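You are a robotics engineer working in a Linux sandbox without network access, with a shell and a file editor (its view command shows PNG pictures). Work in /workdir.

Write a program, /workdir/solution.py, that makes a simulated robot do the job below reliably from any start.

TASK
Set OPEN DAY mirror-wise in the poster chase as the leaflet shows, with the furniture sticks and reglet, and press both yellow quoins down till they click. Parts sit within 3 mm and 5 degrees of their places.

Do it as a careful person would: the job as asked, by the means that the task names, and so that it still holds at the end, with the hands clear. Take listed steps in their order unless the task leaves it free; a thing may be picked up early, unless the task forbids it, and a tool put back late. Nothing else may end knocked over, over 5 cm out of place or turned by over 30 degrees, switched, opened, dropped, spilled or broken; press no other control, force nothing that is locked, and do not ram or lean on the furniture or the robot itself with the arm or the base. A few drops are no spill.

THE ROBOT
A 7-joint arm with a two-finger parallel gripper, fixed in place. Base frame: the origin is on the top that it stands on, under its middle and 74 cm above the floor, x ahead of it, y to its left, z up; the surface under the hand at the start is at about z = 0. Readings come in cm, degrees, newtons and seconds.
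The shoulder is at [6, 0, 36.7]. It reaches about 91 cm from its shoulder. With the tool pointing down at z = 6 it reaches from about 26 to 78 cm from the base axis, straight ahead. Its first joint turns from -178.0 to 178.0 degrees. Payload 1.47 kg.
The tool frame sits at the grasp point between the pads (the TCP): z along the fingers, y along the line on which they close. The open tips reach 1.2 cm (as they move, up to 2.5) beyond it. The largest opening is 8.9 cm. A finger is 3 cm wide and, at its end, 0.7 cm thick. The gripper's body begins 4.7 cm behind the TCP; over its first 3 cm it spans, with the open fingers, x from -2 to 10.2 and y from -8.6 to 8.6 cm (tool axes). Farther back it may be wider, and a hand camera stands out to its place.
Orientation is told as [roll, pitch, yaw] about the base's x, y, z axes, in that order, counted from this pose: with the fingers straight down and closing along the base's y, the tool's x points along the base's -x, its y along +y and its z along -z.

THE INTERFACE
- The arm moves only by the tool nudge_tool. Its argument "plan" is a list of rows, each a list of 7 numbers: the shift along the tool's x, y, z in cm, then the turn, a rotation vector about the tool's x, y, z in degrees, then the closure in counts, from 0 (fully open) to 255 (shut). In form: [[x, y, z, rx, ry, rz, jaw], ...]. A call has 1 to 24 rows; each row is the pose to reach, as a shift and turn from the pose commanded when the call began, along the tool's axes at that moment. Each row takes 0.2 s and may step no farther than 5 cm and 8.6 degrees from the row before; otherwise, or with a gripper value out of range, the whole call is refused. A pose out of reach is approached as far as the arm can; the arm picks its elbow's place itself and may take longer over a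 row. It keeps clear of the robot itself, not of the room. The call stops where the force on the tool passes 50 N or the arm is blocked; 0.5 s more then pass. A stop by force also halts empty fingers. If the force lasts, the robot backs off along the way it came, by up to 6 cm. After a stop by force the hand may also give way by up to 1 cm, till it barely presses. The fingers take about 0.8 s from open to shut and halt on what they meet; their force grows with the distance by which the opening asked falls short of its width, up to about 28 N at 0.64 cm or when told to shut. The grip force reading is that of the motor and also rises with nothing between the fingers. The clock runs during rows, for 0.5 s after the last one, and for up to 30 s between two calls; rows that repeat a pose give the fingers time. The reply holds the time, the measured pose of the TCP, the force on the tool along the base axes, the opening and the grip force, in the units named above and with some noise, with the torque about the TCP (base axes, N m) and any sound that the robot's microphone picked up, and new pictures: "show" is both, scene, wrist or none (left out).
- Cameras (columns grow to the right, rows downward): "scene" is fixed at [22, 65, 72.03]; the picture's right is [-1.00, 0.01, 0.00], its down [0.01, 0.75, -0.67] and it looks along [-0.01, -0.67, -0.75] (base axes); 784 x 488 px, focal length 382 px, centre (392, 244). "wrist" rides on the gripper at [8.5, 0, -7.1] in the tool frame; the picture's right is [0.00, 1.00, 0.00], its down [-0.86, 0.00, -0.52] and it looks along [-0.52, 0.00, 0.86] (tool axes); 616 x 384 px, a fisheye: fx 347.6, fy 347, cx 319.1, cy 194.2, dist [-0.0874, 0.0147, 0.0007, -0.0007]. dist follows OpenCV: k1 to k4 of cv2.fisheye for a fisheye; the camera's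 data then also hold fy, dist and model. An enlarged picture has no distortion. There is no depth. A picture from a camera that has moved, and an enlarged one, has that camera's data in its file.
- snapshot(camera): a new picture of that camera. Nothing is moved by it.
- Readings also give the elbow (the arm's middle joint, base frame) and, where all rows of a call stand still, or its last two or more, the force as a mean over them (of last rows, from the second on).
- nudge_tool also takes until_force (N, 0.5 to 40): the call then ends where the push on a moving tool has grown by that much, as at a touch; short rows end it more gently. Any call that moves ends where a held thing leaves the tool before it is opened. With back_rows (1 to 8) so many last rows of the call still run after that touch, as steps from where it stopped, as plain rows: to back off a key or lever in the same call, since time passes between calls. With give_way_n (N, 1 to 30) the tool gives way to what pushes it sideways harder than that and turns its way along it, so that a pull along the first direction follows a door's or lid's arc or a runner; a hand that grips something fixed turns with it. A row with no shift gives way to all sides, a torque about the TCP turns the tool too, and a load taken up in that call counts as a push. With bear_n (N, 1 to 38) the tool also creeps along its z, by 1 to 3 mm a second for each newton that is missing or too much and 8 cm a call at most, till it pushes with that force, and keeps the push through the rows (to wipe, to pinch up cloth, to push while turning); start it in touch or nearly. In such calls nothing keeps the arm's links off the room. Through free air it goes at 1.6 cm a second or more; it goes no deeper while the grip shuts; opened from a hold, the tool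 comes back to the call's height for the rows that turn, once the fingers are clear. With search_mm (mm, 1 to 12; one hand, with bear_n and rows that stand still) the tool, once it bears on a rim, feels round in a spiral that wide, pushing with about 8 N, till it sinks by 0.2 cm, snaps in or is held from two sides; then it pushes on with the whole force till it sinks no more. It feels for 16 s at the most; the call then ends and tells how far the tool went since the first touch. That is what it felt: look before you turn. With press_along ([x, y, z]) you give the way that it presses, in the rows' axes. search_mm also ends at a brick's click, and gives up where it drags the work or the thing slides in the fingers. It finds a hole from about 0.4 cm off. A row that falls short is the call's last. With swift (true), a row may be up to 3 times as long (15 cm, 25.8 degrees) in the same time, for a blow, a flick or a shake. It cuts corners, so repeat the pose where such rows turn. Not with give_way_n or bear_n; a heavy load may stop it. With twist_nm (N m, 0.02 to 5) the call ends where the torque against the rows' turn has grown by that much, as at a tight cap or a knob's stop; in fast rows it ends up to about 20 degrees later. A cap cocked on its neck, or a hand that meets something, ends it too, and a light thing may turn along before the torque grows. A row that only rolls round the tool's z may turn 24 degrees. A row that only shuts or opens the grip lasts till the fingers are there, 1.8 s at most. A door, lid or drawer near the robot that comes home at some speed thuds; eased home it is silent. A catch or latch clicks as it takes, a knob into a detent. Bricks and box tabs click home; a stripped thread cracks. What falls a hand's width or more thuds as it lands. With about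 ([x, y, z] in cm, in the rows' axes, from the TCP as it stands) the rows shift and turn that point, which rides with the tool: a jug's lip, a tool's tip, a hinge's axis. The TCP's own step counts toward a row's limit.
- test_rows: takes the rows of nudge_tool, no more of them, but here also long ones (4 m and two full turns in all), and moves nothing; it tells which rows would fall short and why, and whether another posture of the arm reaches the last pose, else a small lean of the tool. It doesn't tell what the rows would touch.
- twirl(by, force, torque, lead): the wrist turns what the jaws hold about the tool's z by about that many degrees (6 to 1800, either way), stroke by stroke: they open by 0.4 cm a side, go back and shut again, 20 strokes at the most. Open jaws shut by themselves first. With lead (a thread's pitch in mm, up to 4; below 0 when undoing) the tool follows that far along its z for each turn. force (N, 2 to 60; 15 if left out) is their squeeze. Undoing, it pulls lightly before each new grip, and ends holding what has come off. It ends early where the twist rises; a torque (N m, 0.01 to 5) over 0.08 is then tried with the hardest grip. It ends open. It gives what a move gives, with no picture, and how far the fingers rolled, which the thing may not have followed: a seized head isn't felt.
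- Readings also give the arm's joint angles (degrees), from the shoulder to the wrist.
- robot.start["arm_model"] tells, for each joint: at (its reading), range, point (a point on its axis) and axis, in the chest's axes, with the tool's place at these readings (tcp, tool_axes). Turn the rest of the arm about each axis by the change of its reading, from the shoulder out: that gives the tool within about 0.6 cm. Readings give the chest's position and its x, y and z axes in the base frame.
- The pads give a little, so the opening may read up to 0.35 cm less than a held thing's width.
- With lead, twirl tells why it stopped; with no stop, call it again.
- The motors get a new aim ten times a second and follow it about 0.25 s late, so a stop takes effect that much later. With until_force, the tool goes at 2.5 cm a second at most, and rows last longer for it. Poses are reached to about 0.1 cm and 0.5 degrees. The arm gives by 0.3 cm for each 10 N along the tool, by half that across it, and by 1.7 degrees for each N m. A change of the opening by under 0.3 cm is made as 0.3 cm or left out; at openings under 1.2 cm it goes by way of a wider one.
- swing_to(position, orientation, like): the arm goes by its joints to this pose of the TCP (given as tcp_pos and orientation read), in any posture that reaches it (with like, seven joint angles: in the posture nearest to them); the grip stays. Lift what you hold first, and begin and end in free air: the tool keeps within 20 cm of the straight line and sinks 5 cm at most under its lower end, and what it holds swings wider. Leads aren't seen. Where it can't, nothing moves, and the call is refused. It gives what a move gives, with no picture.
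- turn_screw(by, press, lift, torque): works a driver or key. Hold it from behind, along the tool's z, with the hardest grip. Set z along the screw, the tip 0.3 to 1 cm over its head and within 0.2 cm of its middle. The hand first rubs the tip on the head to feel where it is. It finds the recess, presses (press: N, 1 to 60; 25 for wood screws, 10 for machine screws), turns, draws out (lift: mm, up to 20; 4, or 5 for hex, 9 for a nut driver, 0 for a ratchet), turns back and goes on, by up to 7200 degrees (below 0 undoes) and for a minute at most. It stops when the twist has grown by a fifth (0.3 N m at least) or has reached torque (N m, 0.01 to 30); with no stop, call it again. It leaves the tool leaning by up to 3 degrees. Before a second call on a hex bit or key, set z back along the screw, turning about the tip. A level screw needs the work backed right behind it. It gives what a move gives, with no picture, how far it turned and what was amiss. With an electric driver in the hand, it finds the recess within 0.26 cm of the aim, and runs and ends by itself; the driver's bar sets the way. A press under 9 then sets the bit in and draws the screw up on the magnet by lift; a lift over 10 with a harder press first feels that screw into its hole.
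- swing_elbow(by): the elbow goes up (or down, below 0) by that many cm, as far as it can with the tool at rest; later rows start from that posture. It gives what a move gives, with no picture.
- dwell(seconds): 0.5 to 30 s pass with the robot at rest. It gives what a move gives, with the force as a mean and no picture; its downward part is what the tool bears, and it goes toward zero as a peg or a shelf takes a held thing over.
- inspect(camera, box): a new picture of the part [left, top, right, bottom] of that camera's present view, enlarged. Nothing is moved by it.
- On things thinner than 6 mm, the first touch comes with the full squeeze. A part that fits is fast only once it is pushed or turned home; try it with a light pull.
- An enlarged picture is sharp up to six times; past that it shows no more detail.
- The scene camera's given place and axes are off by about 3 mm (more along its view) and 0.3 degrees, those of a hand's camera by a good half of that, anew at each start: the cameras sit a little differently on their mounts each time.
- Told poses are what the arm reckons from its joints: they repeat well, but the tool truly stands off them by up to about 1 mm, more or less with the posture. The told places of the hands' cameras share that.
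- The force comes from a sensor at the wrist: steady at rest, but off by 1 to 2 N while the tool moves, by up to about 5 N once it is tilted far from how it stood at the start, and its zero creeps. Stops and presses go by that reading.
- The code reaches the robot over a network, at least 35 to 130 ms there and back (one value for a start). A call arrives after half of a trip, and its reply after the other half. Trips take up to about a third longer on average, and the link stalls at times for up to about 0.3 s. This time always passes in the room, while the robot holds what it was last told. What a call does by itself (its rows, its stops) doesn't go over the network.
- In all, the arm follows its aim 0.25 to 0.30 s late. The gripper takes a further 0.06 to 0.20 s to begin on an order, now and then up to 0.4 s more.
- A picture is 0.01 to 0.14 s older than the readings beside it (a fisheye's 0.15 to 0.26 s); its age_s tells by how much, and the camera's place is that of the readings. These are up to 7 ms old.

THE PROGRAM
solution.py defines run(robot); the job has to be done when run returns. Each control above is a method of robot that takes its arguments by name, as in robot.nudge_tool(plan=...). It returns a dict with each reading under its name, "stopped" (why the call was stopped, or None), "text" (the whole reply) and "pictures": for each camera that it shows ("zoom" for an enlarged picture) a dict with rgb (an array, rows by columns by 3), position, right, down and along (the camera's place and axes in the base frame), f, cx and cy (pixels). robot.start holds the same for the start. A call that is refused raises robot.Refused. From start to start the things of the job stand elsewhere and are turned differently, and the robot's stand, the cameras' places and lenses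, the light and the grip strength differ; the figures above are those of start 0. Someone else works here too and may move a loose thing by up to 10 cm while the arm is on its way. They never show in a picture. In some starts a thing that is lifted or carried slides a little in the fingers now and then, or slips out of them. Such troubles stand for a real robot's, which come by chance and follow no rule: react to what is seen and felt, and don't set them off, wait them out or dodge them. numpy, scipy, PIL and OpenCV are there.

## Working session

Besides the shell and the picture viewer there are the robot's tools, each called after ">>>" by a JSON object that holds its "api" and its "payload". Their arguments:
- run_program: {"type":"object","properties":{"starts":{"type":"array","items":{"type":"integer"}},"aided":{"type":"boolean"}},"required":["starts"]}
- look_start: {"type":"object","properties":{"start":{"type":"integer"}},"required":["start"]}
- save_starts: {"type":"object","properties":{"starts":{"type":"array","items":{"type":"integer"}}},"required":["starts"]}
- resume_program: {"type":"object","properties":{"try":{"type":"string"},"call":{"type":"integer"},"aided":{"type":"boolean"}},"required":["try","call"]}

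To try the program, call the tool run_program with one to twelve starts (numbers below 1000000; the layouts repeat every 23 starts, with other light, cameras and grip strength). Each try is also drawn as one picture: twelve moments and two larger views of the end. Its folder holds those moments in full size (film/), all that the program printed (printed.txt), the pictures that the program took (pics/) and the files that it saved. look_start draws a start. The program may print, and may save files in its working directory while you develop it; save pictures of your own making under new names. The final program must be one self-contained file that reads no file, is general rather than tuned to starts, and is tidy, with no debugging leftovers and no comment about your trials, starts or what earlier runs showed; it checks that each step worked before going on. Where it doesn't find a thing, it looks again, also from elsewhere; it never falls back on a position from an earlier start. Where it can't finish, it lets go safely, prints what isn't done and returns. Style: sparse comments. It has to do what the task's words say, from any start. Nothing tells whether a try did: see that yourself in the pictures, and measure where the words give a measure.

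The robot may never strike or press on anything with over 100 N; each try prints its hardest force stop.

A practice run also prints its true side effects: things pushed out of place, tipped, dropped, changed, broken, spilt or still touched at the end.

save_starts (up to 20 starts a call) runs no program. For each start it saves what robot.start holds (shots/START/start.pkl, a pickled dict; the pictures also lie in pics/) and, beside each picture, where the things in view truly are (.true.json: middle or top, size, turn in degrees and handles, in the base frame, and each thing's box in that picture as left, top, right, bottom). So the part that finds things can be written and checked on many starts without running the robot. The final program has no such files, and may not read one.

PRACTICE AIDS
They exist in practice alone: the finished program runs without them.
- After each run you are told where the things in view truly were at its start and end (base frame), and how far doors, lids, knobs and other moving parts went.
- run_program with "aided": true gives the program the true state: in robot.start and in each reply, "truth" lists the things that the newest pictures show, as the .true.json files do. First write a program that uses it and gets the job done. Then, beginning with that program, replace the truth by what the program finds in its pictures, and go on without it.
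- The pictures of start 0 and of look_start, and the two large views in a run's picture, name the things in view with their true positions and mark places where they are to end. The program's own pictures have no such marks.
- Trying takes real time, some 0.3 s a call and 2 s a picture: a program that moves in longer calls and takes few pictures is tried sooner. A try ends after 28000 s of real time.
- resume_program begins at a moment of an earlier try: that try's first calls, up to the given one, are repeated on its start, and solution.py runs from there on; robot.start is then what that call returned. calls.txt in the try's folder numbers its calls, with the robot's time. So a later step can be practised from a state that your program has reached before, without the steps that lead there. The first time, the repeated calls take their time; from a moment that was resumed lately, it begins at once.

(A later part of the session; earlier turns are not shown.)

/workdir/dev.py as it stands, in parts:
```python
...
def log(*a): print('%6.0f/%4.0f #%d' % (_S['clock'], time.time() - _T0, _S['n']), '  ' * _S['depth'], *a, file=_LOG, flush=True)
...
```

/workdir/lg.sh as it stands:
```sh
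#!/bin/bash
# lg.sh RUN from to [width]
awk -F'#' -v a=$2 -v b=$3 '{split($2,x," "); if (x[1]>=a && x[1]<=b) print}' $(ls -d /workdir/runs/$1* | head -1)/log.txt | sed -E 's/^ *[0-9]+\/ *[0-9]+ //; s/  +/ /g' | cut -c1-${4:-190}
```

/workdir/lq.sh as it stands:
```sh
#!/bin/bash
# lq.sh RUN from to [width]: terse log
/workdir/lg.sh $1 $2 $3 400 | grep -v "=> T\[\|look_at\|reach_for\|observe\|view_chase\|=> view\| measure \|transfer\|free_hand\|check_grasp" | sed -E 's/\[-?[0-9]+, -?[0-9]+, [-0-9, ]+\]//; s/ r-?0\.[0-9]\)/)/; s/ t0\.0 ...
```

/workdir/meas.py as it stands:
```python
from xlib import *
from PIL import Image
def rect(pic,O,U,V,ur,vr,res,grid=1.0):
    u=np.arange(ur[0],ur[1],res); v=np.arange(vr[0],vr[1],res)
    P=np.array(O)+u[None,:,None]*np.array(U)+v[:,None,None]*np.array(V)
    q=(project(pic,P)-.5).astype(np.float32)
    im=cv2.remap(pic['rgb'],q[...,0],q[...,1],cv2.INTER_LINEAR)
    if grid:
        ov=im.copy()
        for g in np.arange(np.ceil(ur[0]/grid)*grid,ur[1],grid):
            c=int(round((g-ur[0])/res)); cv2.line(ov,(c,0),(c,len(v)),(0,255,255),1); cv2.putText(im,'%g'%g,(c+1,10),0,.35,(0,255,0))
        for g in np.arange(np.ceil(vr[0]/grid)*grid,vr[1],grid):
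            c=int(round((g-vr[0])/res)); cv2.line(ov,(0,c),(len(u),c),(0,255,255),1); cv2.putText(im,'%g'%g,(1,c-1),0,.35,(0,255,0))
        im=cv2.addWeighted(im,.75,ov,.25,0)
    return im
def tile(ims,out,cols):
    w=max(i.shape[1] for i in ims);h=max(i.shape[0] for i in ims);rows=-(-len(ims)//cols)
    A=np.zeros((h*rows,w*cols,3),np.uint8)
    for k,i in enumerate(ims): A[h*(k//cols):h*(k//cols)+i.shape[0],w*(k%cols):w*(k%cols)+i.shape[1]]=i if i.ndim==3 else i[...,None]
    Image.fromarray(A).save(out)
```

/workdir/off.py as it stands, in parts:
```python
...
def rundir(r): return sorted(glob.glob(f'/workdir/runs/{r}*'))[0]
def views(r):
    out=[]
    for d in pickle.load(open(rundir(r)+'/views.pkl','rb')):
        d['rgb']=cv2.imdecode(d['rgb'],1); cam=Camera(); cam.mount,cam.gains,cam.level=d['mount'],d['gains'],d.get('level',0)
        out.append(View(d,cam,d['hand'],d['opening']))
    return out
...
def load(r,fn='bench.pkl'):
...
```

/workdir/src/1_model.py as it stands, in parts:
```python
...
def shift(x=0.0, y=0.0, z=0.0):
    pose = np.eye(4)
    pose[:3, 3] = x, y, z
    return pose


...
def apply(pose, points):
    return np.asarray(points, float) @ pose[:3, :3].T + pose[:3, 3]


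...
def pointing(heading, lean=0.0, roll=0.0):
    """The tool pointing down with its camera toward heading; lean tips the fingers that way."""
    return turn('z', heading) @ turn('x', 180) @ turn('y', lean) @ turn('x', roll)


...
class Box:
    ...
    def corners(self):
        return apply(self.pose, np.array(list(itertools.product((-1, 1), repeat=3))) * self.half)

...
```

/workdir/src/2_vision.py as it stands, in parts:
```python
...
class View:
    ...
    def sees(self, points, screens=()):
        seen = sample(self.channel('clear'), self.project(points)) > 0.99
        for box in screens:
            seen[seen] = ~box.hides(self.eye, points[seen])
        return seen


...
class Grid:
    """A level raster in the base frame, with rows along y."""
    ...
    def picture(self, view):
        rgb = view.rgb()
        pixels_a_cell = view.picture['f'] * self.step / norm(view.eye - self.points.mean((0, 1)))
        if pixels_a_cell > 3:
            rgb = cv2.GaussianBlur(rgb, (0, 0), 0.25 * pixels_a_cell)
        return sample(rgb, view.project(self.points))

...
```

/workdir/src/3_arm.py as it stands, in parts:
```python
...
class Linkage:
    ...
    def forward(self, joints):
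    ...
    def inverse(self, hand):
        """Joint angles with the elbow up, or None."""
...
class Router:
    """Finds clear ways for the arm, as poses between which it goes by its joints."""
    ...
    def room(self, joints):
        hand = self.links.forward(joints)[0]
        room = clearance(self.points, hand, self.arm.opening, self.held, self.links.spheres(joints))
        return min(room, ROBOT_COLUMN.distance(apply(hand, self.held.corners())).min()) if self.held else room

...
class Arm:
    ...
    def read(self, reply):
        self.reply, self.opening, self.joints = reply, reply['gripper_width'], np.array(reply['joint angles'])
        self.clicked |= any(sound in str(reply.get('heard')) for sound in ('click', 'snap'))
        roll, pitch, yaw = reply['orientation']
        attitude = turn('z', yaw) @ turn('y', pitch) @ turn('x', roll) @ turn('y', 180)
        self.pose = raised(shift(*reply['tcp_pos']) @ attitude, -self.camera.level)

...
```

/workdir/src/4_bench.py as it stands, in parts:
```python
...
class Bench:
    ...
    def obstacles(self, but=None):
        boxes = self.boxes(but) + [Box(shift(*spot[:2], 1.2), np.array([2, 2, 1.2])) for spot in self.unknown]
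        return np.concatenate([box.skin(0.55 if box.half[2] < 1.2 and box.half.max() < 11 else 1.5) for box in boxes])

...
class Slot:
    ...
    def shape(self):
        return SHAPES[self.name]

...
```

```bash
cd /workdir && ./lq.sh 033_start0 405 446 | cut -c1-150 | grep -v "recognise"; ./lq.sh 033_start0 469 473 | cut -c1-170; ./lq.sh 033_start0 500 570 | grep -v "swing\|nudge\|dwell\|fit \|recognise\|look_at" | cut -c1-150 | head -40; python3 off.py 033_start0 0.5 94 95 96 97 98 99 100 101 102 112 113 109
```

```text
#405 . nudge 4 H(60.88,16.63,9.87 h70.7 l-14.9 r4.2) w 1.6  
#405 put_down P(48.00,4.00,6.75 y-14.5 t90.0) 1.60
#406 . swing 0 H(60.90,16.62,11.33 h70.7 l-14.9 r4.3) w 1.6  
#407 . swing 0 H(49.17,6.56,12.67 h-114.5 l59.8) w 1.6  
#408 . nudge 11 5.0 H(49.20,6.56,8.82 h-114.5 l60.2) w 1.6  
#409 . nudge 5 4.0 H(49.13,6.55,8.21 h-114.5 l60.2) w 1.6  
#410 . nudge 9 2.5 H(49.16,6.55,8.08 h-114.5 l60.2) w 1.6  stopped in row 5: F 
#410 release 2.70
#411 . nudge 1 H(49.16,6.55,8.08 h-114.5 l60.2) w 2.81  
#412 . nudge 8 H(49.12,6.48,18.15 h-114.4 l60.2) w 2.81  
#412 advance 
#412 pick regletP(48.00,4.00,6.75 y-24.5 t90.0) reglet
#413 . swing 0 H(53.66,5.48,19.14 h-103.9 l43.3 r30.3) w 2.81  
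#414 . swing 0 H(54.00,1.31,16.12 h-24.5 l-35.1) w 2.81  
#415 . nudge 1 H(54.00,1.30,16.11 h-24.5 l-35.1) w 5.47  
#415 sight regletP(48.00,4.00,6.75 y-24.5 t90.0)
#416 !! TROUBLE the reglet is not where it was
#416 recover 
#417 . dwell 0 H(54.00,1.30,16.11 h-24.5 l-35.1) w 5.47  
#417 look_round [50.02 3.08 8.79]
#418 . swing 0 H(50.32,3.29,27.95 h3.8 l10.2) w 5.47  
#419 . nudge 1 H(50.34,3.29,27.96 h3.8 l10.2) w 8.87  
#420 advance 
#420 pick regletP(45.67,-0.28,0.40 y57.2 t90.0) reglet
#421 . swing 0 H(48.56,4.20,10.84 h57.3 l-30.0) w 8.87  
#422 . nudge 1 H(48.54,4.21,10.83 h57.4 l-30.1) w 5.47  
#422 sight regletP(45.67,-0.28,0.40 y57.2 t90.0)
#424 . nudge 3 H(46.43,0.77,6.37 h57.3 l-30.1) w 5.47  
#424 sight regletP(45.71,-0.30,0.40 y57.3 t90.0)
#426 . nudge 2 H(46.43,0.80,6.38 h57.4 l-30.1) w 3.4  
#427 . nudge 8 6.0 H(46.41,0.78,3.31 h57.4 l-30.1) w 3.4  
#428 . nudge 1 H(46.39,0.77,3.30 h57.4 l-30.1) w 1.6  
#428 lift H(46.38,0.77,3.19 h57.2 l-30.0) 4.50
#429 . nudge 4 H(46.31,0.74,7.83 h57.4 l-30.1) w 1.6  
#429 put_down P(48.00,4.00,6.75 y-24.6 t90.0) 1.60
#430 REFUSED swing_to it found no way there; nothing moved
#431 . nudge 13 H(48.29,3.17,9.83 h-37.8 l6.7 r45.8) w 1.6  
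#432 . nudge 12 H(49.20,6.58,12.71 h-114.7 l59.8) w 1.6  
#433 . nudge 11 5.0 H(49.12,6.54,8.81 h-114.8 l59.8) w 1.6  
#434 . nudge 5 4.0 H(49.15,6.52,8.17 h-114.7 l59.7) w 1.6  
#435 . nudge 9 2.5 H(49.15,6.52,8.13 h-114.8 l59.8) w 1.6  stopped in row 4: F 
#435 release 2.70
#436 . nudge 1 H(49.15,6.52,8.12 h-114.7 l59.8) w 2.81  
#437 . nudge 8 H(49.10,6.55,18.19 h-114.7 l59.8) w 2.81  
#437 advance 
#437 pick regletP(48.00,4.00,6.75 y-24.6 t90.0) reglet
#438 . swing 0 H(53.78,5.01,19.18 h-103.9 l43.5 r30.7) w 2.81  
#439 . swing 0 H(53.99,1.26,16.11 h-24.5 l-35.3) w 2.81  
#440 . nudge 1 H(53.99,1.22,16.12 h-24.5 l-34.9) w 5.47  
#440 sight regletP(48.00,4.00,6.75 y-24.6 t90.0)
#442 . nudge 3 H(50.08,3.02,11.97 h-25.6 l-35.2) w 5.47  
#442 sight regletP(48.05,3.95,6.75 y-25.3 t90.0)
#443 !! TROUBLE the reglet is not where it was
#443 recover 
#444 . dwell 0 H(50.08,3.02,11.98 h-25.6 l-35.2) w 5.47  
#444 look_round [50.02 3.07 8.79]
#445 . swing 0 H(50.30,3.36,27.92 h4.0 l10.1) w 5.47  
#446 . nudge 1 H(50.30,3.35,27.94 h4.1 l10.1) w 8.87  
#469 locate [view109 view110 view111] reglet [47.24 19.1 -0. ] 11
#469 locate => [0.00 None]
#469 review 
#469 misplaced 0.24
#469 find_chase -45
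#470 . swing 0 H(47.29,19.05,15.18 h-20.2) w 8.87  
#471 fit [-0.05 -0.1 -0. -0. 0. 0.12] 0.51
#471 recognise view112 [48.53 12.1 1.2 ] => [[0.84 short stick P(48.60,12.02,1.20 y-1.9)]]
#471 recognise view112 [53.6 15.27 1.55] => [[0.83 N P(53.20,15.87,1.55 y171.5)]]
#471 recognise view112 [50.35 15.38 1.55] => [[0.70 E P(49.44,15.63,1.55 y172.3)] [0.43 E P(50.69,15.39,1.55 y-13.7)]]
#471 recognise view112 [47.3 15.49 1.55] => [[0.57 P P(46.61,15.76,1.55 y173.7)] [0.16 P P(47.75,15.66,1.55 y4.1)]]
#471 recognise view112 [43.86 15.62 1.55] => [[0.66 O P(43.15,15.80,1.55 y171.4)]]
#471 find_chase 60
#472 . swing 0 H(47.31,19.24,15.13 h85.0) w 8.87  
#473 fit [-0.04 0.09 -0. 0. -0. -0.12] 0.68
#473 recognise view113 [53.63 15.16 1.55] => [[0.86 N P(53.19,15.66,1.55 y171.2)]]
#473 recognise view113 [50.38 15.28 1.55] => [[0.66 E P(49.67,15.44,1.55 y174.0)] [0.45 E P(50.57,15.34,1.55 y-4.1)]]
#473 recognise view113 [47.34 15.4 1.55] => [[0.75 P P(46.61,15.62,1.55 y173.2)] [0.28 P P(47.67,15.61,1.55 y-6.4)]]
#473 recognise view113 [43.89 15.53 1.55] => [[0.84 O P(43.14,15.73,1.55 y172.9)]]
#473 misplaced => [[letter N None] [letter E None] [letter P None] ..4]
#473 study reglet [45.89 3.91 1. ] 7.40
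#500 look_round [ 9.49 22.94 1. ]
#502 look_round [35.3 1.48 1. ]
#504 look_round [63.45 11.16 1. ]
#506 look_round [79.66 28.71 1. ]
#508 advance 
#508 push_home OP(43.14,15.73,1.55 y172.9) letter O
#508 inspect OP(43.14,15.73,1.55 y172.9) letter O
#510 inspect => [ 0.75 -0.2 0. -0.01 -0. -4.29]
#510 push OP(43.15,15.77,1.55 y173.5) letter O False
#516 push => True
#516 inspect OP(43.14,15.56,1.55 y177.8) letter O
#519 inspect => [ 0.76 0.01 0. -0.01 -0. -0.66]
#519 push OP(43.13,15.55,1.55 y177.1) letter O True
#525 push => True
#525 inspect OP(43.89,15.53,1.55 y177.8) letter O
#528 inspect => [ 0.01 0.03 -0. -0.01 -0. -0.07]
#528 advance 
#528 push_home EP(49.69,15.52,1.55 y172.9) letter E
#528 inspect EP(49.69,15.52,1.55 y172.9) letter E
#530 !! TROUBLE the letter E is not where it was put
#530 recover 
#531 find_chase 
#533 look_round [49.53 11.61 12.15]
#535 study E [47.27 19.13 -0. ] 11
#541 locate [view137 view138 view139] E [47.27 19.13 -0. ] 11
#541 locate => [0.00 None]
#541 review 
#541 misplaced 0.29
#541 find_chase -45
#543 misplaced => []
#543 advance 
#543 push_home PP(47.31,15.45,1.55 y177.1) letter P
#543 inspect PP(47.31,15.45,1.55 y177.1) letter P
#545 inspect => [ 0.16 0.04 -0. -0.01 -0. 0.21]
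#545 push PP(47.21,15.31,1.55 y178.0) letter P True
#549 push => False
#549 advance 
#549 push_home NP(53.21,15.81,1.55 y171.2) letter N
#549 inspect NP(53.21,15.81,1.55 y171.2) letter N
#552 inspect => [ 0.07 -0.74 0. -0.01 -0. 0.12]
```

View /workdir/my/a.png

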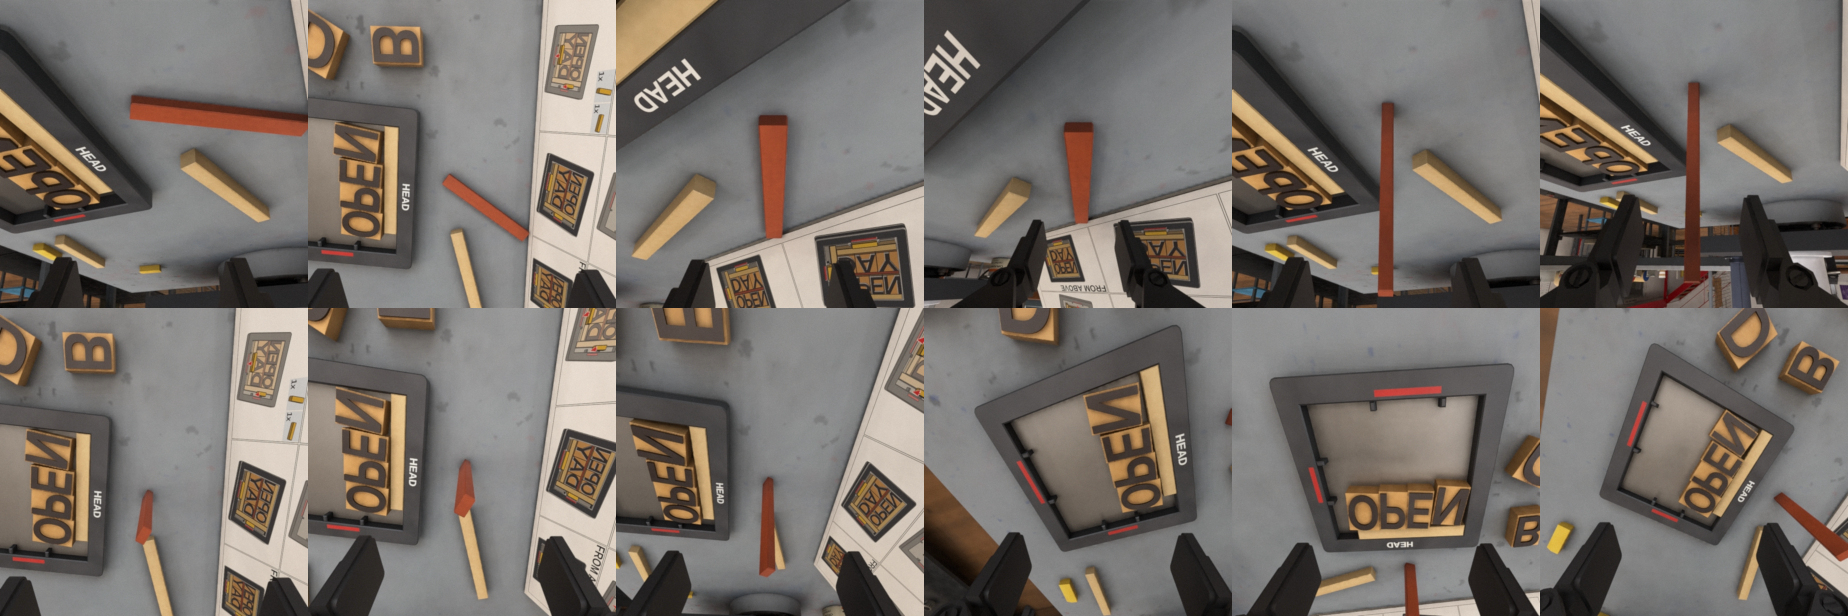

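```bash
cd /workdir && ./lg.sh 033_start0 421 446 | grep " F \[" | sed 's/.*#/#/' | cut -c1-170; python3 - <<'EOF'
exec(open('off.py').read().split("if __name")[0])
V=views('033_start0'); b=load('033_start0').bench
g=Grid((-11,-1),(11,11),2.6,0.05); g.points=apply(b.chase,g.points)
tile([np.clip(g.picture(V[i])*V[i].sees(g.points)[...,None],0,255).astype(np.uint8)[::-1].copy() for i in (94,95,96,98,99,100)],'my/a.png',3)
EOF
```

```text
#421 . swing 0 H(48.56,4.20,10.84 h57.3 l-30.0 r-0.2) w 8.87 F [-0.1, -0.4, -0.6] [19, 29, -5, 116, -20, 58, -28] 
#422 . nudge 1 H(48.54,4.21,10.83 h57.4 l-30.1 r-0.2) w 5.47 F [0.0, -0.4, -0.2] [19, 29, -5, 116, -20, 58, -28] 
#424 . nudge 3 H(46.43,0.77,6.37 h57.3 l-30.1 r0.1) w 5.47 F [0.0, -0.2, -0.3] [17, 32, -7, 122, -23, 49, -27] 
#426 . nudge 2 H(46.43,0.80,6.38 h57.4 l-30.1 r0.1) w 3.4 F [0.0, -0.3, -0.2] [17, 32, -7, 122, -23, 49, -27] 
#427 . nudge 8 6.0 H(46.41,0.78,3.31 h57.4 l-30.1 r0.1) w 3.4 F [0.3, 0.0, 0.0] [17, 37, -7, 121, -23, 46, -25] 
#428 . nudge 1 H(46.39,0.77,3.30 h57.4 l-30.1 r0.1) w 1.6 F [-0.1, -0.5, -0.1] [17, 37, -7, 121, -23, 46, -25] 
#429 . nudge 4 H(46.31,0.74,7.83 h57.4 l-30.1 r0.1) w 1.6 F [0.2, -0.2, -0.4] [17, 30, -6, 123, -23, 51, -27] 
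#431 . nudge 13 H(48.29,3.17,9.83 h-37.8 l6.7 r45.8) w 1.6 F [0.3, -0.9, -0.3] [40, 42, -23, 106, -15, 69, 62] 
#432 . nudge 12 H(49.20,6.58,12.71 h-114.7 l59.8 r0.1) w 1.6 F [0.7, -1.3, -0.8] [58, 57, -40, 92, -5, 84, 136] 
#433 . nudge 11 5.0 H(49.12,6.54,8.81 h-114.8 l59.8 r0.2) w 1.6 F [0.5, -1.5, -0.6] [56, 62, -38, 91, -4, 82, 137] 
#434 . nudge 5 4.0 H(49.15,6.52,8.17 h-114.7 l59.7 r0.1) w 1.6 F [0.8, -1.3, -0.8] [56, 63, -38, 90, -3, 81, 137] 
#435 . nudge 9 2.5 H(49.15,6.52,8.13 h-114.8 l59.8 r0.1) w 1.6 F [0.6, -1.3, -0.4] [56, 63, -38, 90, -3, 81, 137] stopped in row 4: F 
#436 . nudge 1 H(49.15,6.52,8.12 h-114.7 l59.8 r0.1) w 2.81 F [0.8, -1.0, -0.8] [56, 63, -38, 90, -3, 81, 137] 
#437 . nudge 8 H(49.10,6.55,18.19 h-114.7 l59.8 r0.1) w 2.81 F [0.9, -1.2, -0.5] [60, 51, -43, 94, -8, 88, 134] 
#438 . swing 0 H(53.78,5.01,19.18 h-103.9 l43.5 r30.7) w 2.81 F [0.4, -1.1, -0.2] [21, 48, -5, 74, -20, 102, 112] 
#439 . swing 0 H(53.99,1.26,16.11 h-24.5 l-35.3 r-0.1) w 2.81 F [0.0, 0.3, 0.9] [-6, 40, 3, 87, 9, 85, 17] 
#440 . nudge 1 H(53.99,1.22,16.12 h-24.5 l-34.9 r-0.2) w 5.47 F [-0.2, 0.3, 0.7] [-6, 40, 3, 88, 9, 84, 16] 
#442 . nudge 3 H(50.08,3.02,11.97 h-25.6 l-35.2 r-0.1) w 5.47 F [-0.1, 0.4, 0.8] [-6, 37, 3, 100, 11, 74, 17] 
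#444 . dwell 0 H(50.08,3.02,11.98 h-25.6 l-35.2 r-0.1) w 5.47 F [-0.3, 0.1, 0.7] [-6, 37, 3, 100, 11, 74, 17] 
#445 . swing 0 H(50.30,3.36,27.92 h4.0 l10.1 r0.1) w 5.47 F [-0.8, -0.3, 0.1] [4, -8, 0, 137, 0, 40, 0] 
#446 . nudge 1 H(50.30,3.35,27.94 h4.1 l10.1 r0.1) w 8.87 F [-0.3, -0.4, 0.5] [4, -8, 0, 137, 0, 40, 0] 
```

View /workdir/my/a.png

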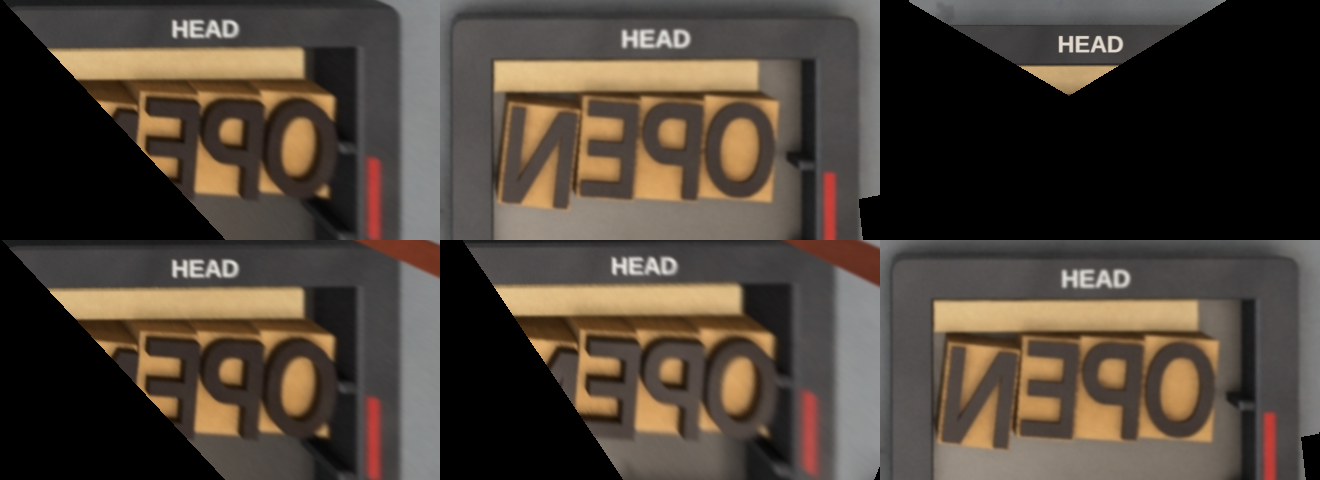

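```bash
cd /workdir && ./lg.sh 033_start0 396 414 | grep " F \[" | sed 's/.*#/#/' | cut -c1-150; cat > t_sw.py <<'EOF'
exec(open('off.py').read().split("if __name")[0])
import re
c=load('033_start0','state396.pkl'); b=c.bench; L=open(rundir('033_start0')+'/log.txt').read()
J={int(m[1]):np.array(m[2].split(','),float) for m in re.finditer(r'#(\d+) .* F \[.*?\] \[(.*?)\]',L)}
p=[q for q in b.loose if q.shape.name=='reglet'][0]; b.loose.remove(p); lk=c.arm.links
pick=shift(60.90,16.65,5.22)@pointing(70.7,-15,4.2); held=Box(inv(pick)@p.pose,p.shape.size/2)
R=Router(c.arm,b.obstacles(),held); c.arm.opening=1.6
goal=shift(49.17,6.56,12.67)@pointing(-114.5,60); print('mine',lk.inverse(goal))
for j in np.linspace(J[406],J[407],15):
    h=lk.forward(j)[0]; k=apply(h,held.corners()); print(h[:3,3],'low',k[k[:,2].argmin()],'room %.2f'%R.room(j))
EOF
python3 t_sw.py
```

```text
#397 . swing 0 H(61.48,19.50,13.81 h71.0 l-14.9 r4.3) w 8.87 F [-0.1, -0.3, 0.2] [26, 41, -3, 89, -14, 57, -38] 
#398 . nudge 1 H(61.49,19.48,13.77 h70.9 l-14.9 r4.3) w 5.47 F [-0.1, -0.5, 0.2] [26, 41, -3, 89, -14, 57, -38] 
#400 . nudge 3 H(60.86,16.65,8.37 h70.9 l-14.9 r4.3) w 5.47 F [-0.1, -0.2, 0.1] [24, 44, -3, 94, -15, 48, -38] 
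#402 . nudge 2 H(60.86,16.65,8.36 h70.4 l-14.9 r4.3) w 3.37 F [-0.1, -0.2, 0.1] [24, 44, -3, 94, -15, 49, -37] 
#403 . nudge 8 6.0 H(60.92,16.67,5.32 h70.4 l-14.9 r4.3) w 3.37 F [-0.1, 0.1, 0.4] [24, 48, -3, 93, -15, 46, -36] 
#404 . nudge 1 H(60.94,16.67,5.33 h70.7 l-14.9 r4.3) w 1.6 F [0.0, -0.3, 0.0] [24, 48, -3, 93, -15, 46, -37] 
#405 . nudge 4 H(60.88,16.63,9.87 h70.7 l-14.9 r4.2) w 1.6 F [-0.2, -0.7, -0.1] [24, 42, -3, 94, -15, 50, -38] 
#406 . swing 0 H(60.90,16.62,11.33 h70.7 l-14.9 r4.3) w 1.6 F [-0.1, -0.3, 0.0] [24, 40, -3, 94, -15, 52, -38] 
#407 . swing 0 H(49.17,6.56,12.67 h-114.5 l59.8 r0.3) w 1.6 F [0.9, -1.1, -0.5] [34, 48, -10, 91, -26, 90, 151] 
#408 . nudge 11 5.0 H(49.20,6.56,8.82 h-114.5 l60.2 r0.0) w 1.6 F [0.9, -1.4, -0.5] [34, 54, -10, 89, -26, 87, 153] 
#409 . nudge 5 4.0 H(49.13,6.55,8.21 h-114.5 l60.2 r0.0) w 1.6 F [0.9, -1.3, -0.4] [34, 55, -10, 89, -26, 87, 153] 
#410 . nudge 9 2.5 H(49.16,6.55,8.08 h-114.5 l60.2 r0.0) w 1.6 F [0.6, -1.2, -0.1] [34, 55, -10, 89, -26, 87, 153] stopped in row 5: F 
#411 . nudge 1 H(49.16,6.55,8.08 h-114.5 l60.2 r0.0) w 2.81 F [1.0, -1.2, -0.3] [34, 55, -10, 89, -26, 87, 153] 
#412 . nudge 8 H(49.12,6.48,18.15 h-114.4 l60.2 r0.0) w 2.81 F [0.7, -1.5, -0.4] [36, 42, -11, 93, -27, 94, 149] 
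#413 . swing 0 H(53.66,5.48,19.14 h-103.9 l43.3 r30.3) w 2.81 F [0.3, -1.0, -0.5] [22, 48, -6, 75, -19, 101, 112] 
#414 . swing 0 H(54.00,1.31,16.12 h-24.5 l-35.1 r0.0) w 2.81 F [-0.6, -0.1, 0.8] [-6, 40, 3, 87, 9, 85, 17] 
mine [ 33.61  48.89  -8.6   91.59 -27.9   90.69 152.62]
[61.8  17.24 12.74] low [60.07 10.67  7.37] room 3.00
[60.81 16.55 12.21] low [57.78 10.27  7.07] room 3.00
[59.83 15.82 11.78] low [55.65 10.07  6.83] room 3.00
[58.86 15.07 11.43] low [53.74 10.03  6.6 ] room 3.00
[57.91 14.3  11.17] low [52.08 10.08  6.36] room 3.00
[56.98 13.52 11.  ] low [50.69 10.18  6.08] room 3.00
[56.07 12.73 10.91] low [49.58 10.24  5.75] room 3.00
[55.19 11.94 10.92] low [48.75 10.22  5.39] room 3.00
[54.33 11.15 11.01] low [48.19 10.04  5.02] room 3.00
[53.5  10.37 11.19] low [47.86  9.65  4.66] room 2.67
[52.7   9.61 11.45] low [47.73  9.03  4.38] room 2.39
[51.92  8.87 11.8 ] low [47.77  8.16  4.23] room 2.37
[51.18  8.15 12.22] low [47.93  7.05  4.27] room 2.68
[50.47  7.47 12.72] low [48.15  5.72  4.56] room 3.00
[49.79  6.83 13.28] low [48.4   4.23  5.14] room 3.00
```

```bash
cd /workdir && ls && cat build.sh && wc -l src/*.py && diff -r src src_v032 | head -80
```

```text
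__pycache__
build.sh
chk.py
dev.py
devinj.py
drops.py
drops2.py
e1.py
e2.py
e3.py
ed.py
glyphs.py
inj.py
inj2.py
inj3.py
lg.sh
lq.sh
m2.py
meas.py
mont.py
my
off.py
ov.py
pics
runs
shots
solution.py
src
src_v015
src_v019
src_v023
src_v025
src_v025b
src_v026
src_v032
start0
t_a.py
t_all.py
t_cal.py
t_cal2.py
t_ch.py
t_dbg.py
t_edge.py
t_hand.py
t_ih.py
t_j.py
t_loc.py
t_m.py
t_mc.py
t_n.py
t_plan.py
t_q.py
t_q2.py
t_r.py
t_rec.py
t_set.py
t_st.py
t_survey.py
t_sw.py
t_tin.py
xlib.py
#!/bin/bash
# build.sh [dev.py [state.pkl]]
cd /workdir; cat src/[0-9]_*.py $1 > solution.py
if [ -n "$2" ]; then python3 -c "
import base64,zlib,sys
print('import base64,zlib\n_RESUME = zlib.decompress(base64.b64decode(%r))' % base64.b64encode(zlib.compress(open('$2','rb').read())))" >> solution.py; fi
python3 -m py_compile solution.py && wc -l solution.py
   302 src/1_model.py
   514 src/2_vision.py
   263 src/3_arm.py
   486 src/4_bench.py
   618 src/5_job.py
  2183 total
diff -r src/4_bench.py src_v032/4_bench.py
167c167
<     def settled(self, part):
---
>     def settled(self, part, but=None):
174c174
<             if min(lowest[2] - self.ground(lowest), *(box.distance(points).min() for box in self.boxes())) < -0.25:
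---
>             if min(lowest[2] - self.ground(lowest), *(box.distance(points).min() for box in self.boxes(but))) < -0.25:
482c482
<         if norm((hand - earlier.pick) * (5, 5, 5, 1)) > (2.0 if transfer else 0.25):
---
>         if transfer is None or norm((hand - earlier.pick) * (5, 5, 5, 1)) > 2:
484c484
<         return replace(earlier, source=self.part.pose, pick=hand, opening=(transfer or earlier).opening)
---
>         return replace(earlier, source=self.part.pose, pick=hand, opening=transfer.opening)
diff -r src/5_job.py src_v032/5_job.py
221,223c221
<             # One view tells less about a perched part than the three in which it was found.
<             pose = bench.flattened(shape, pose) if bench.lies_flat(part) else part.pose
<             seen = Part(shape, pose) if score > 0.55 else None
---
>             seen = bench.settled(Part(shape, pose), part) if score > 0.55 else None
```

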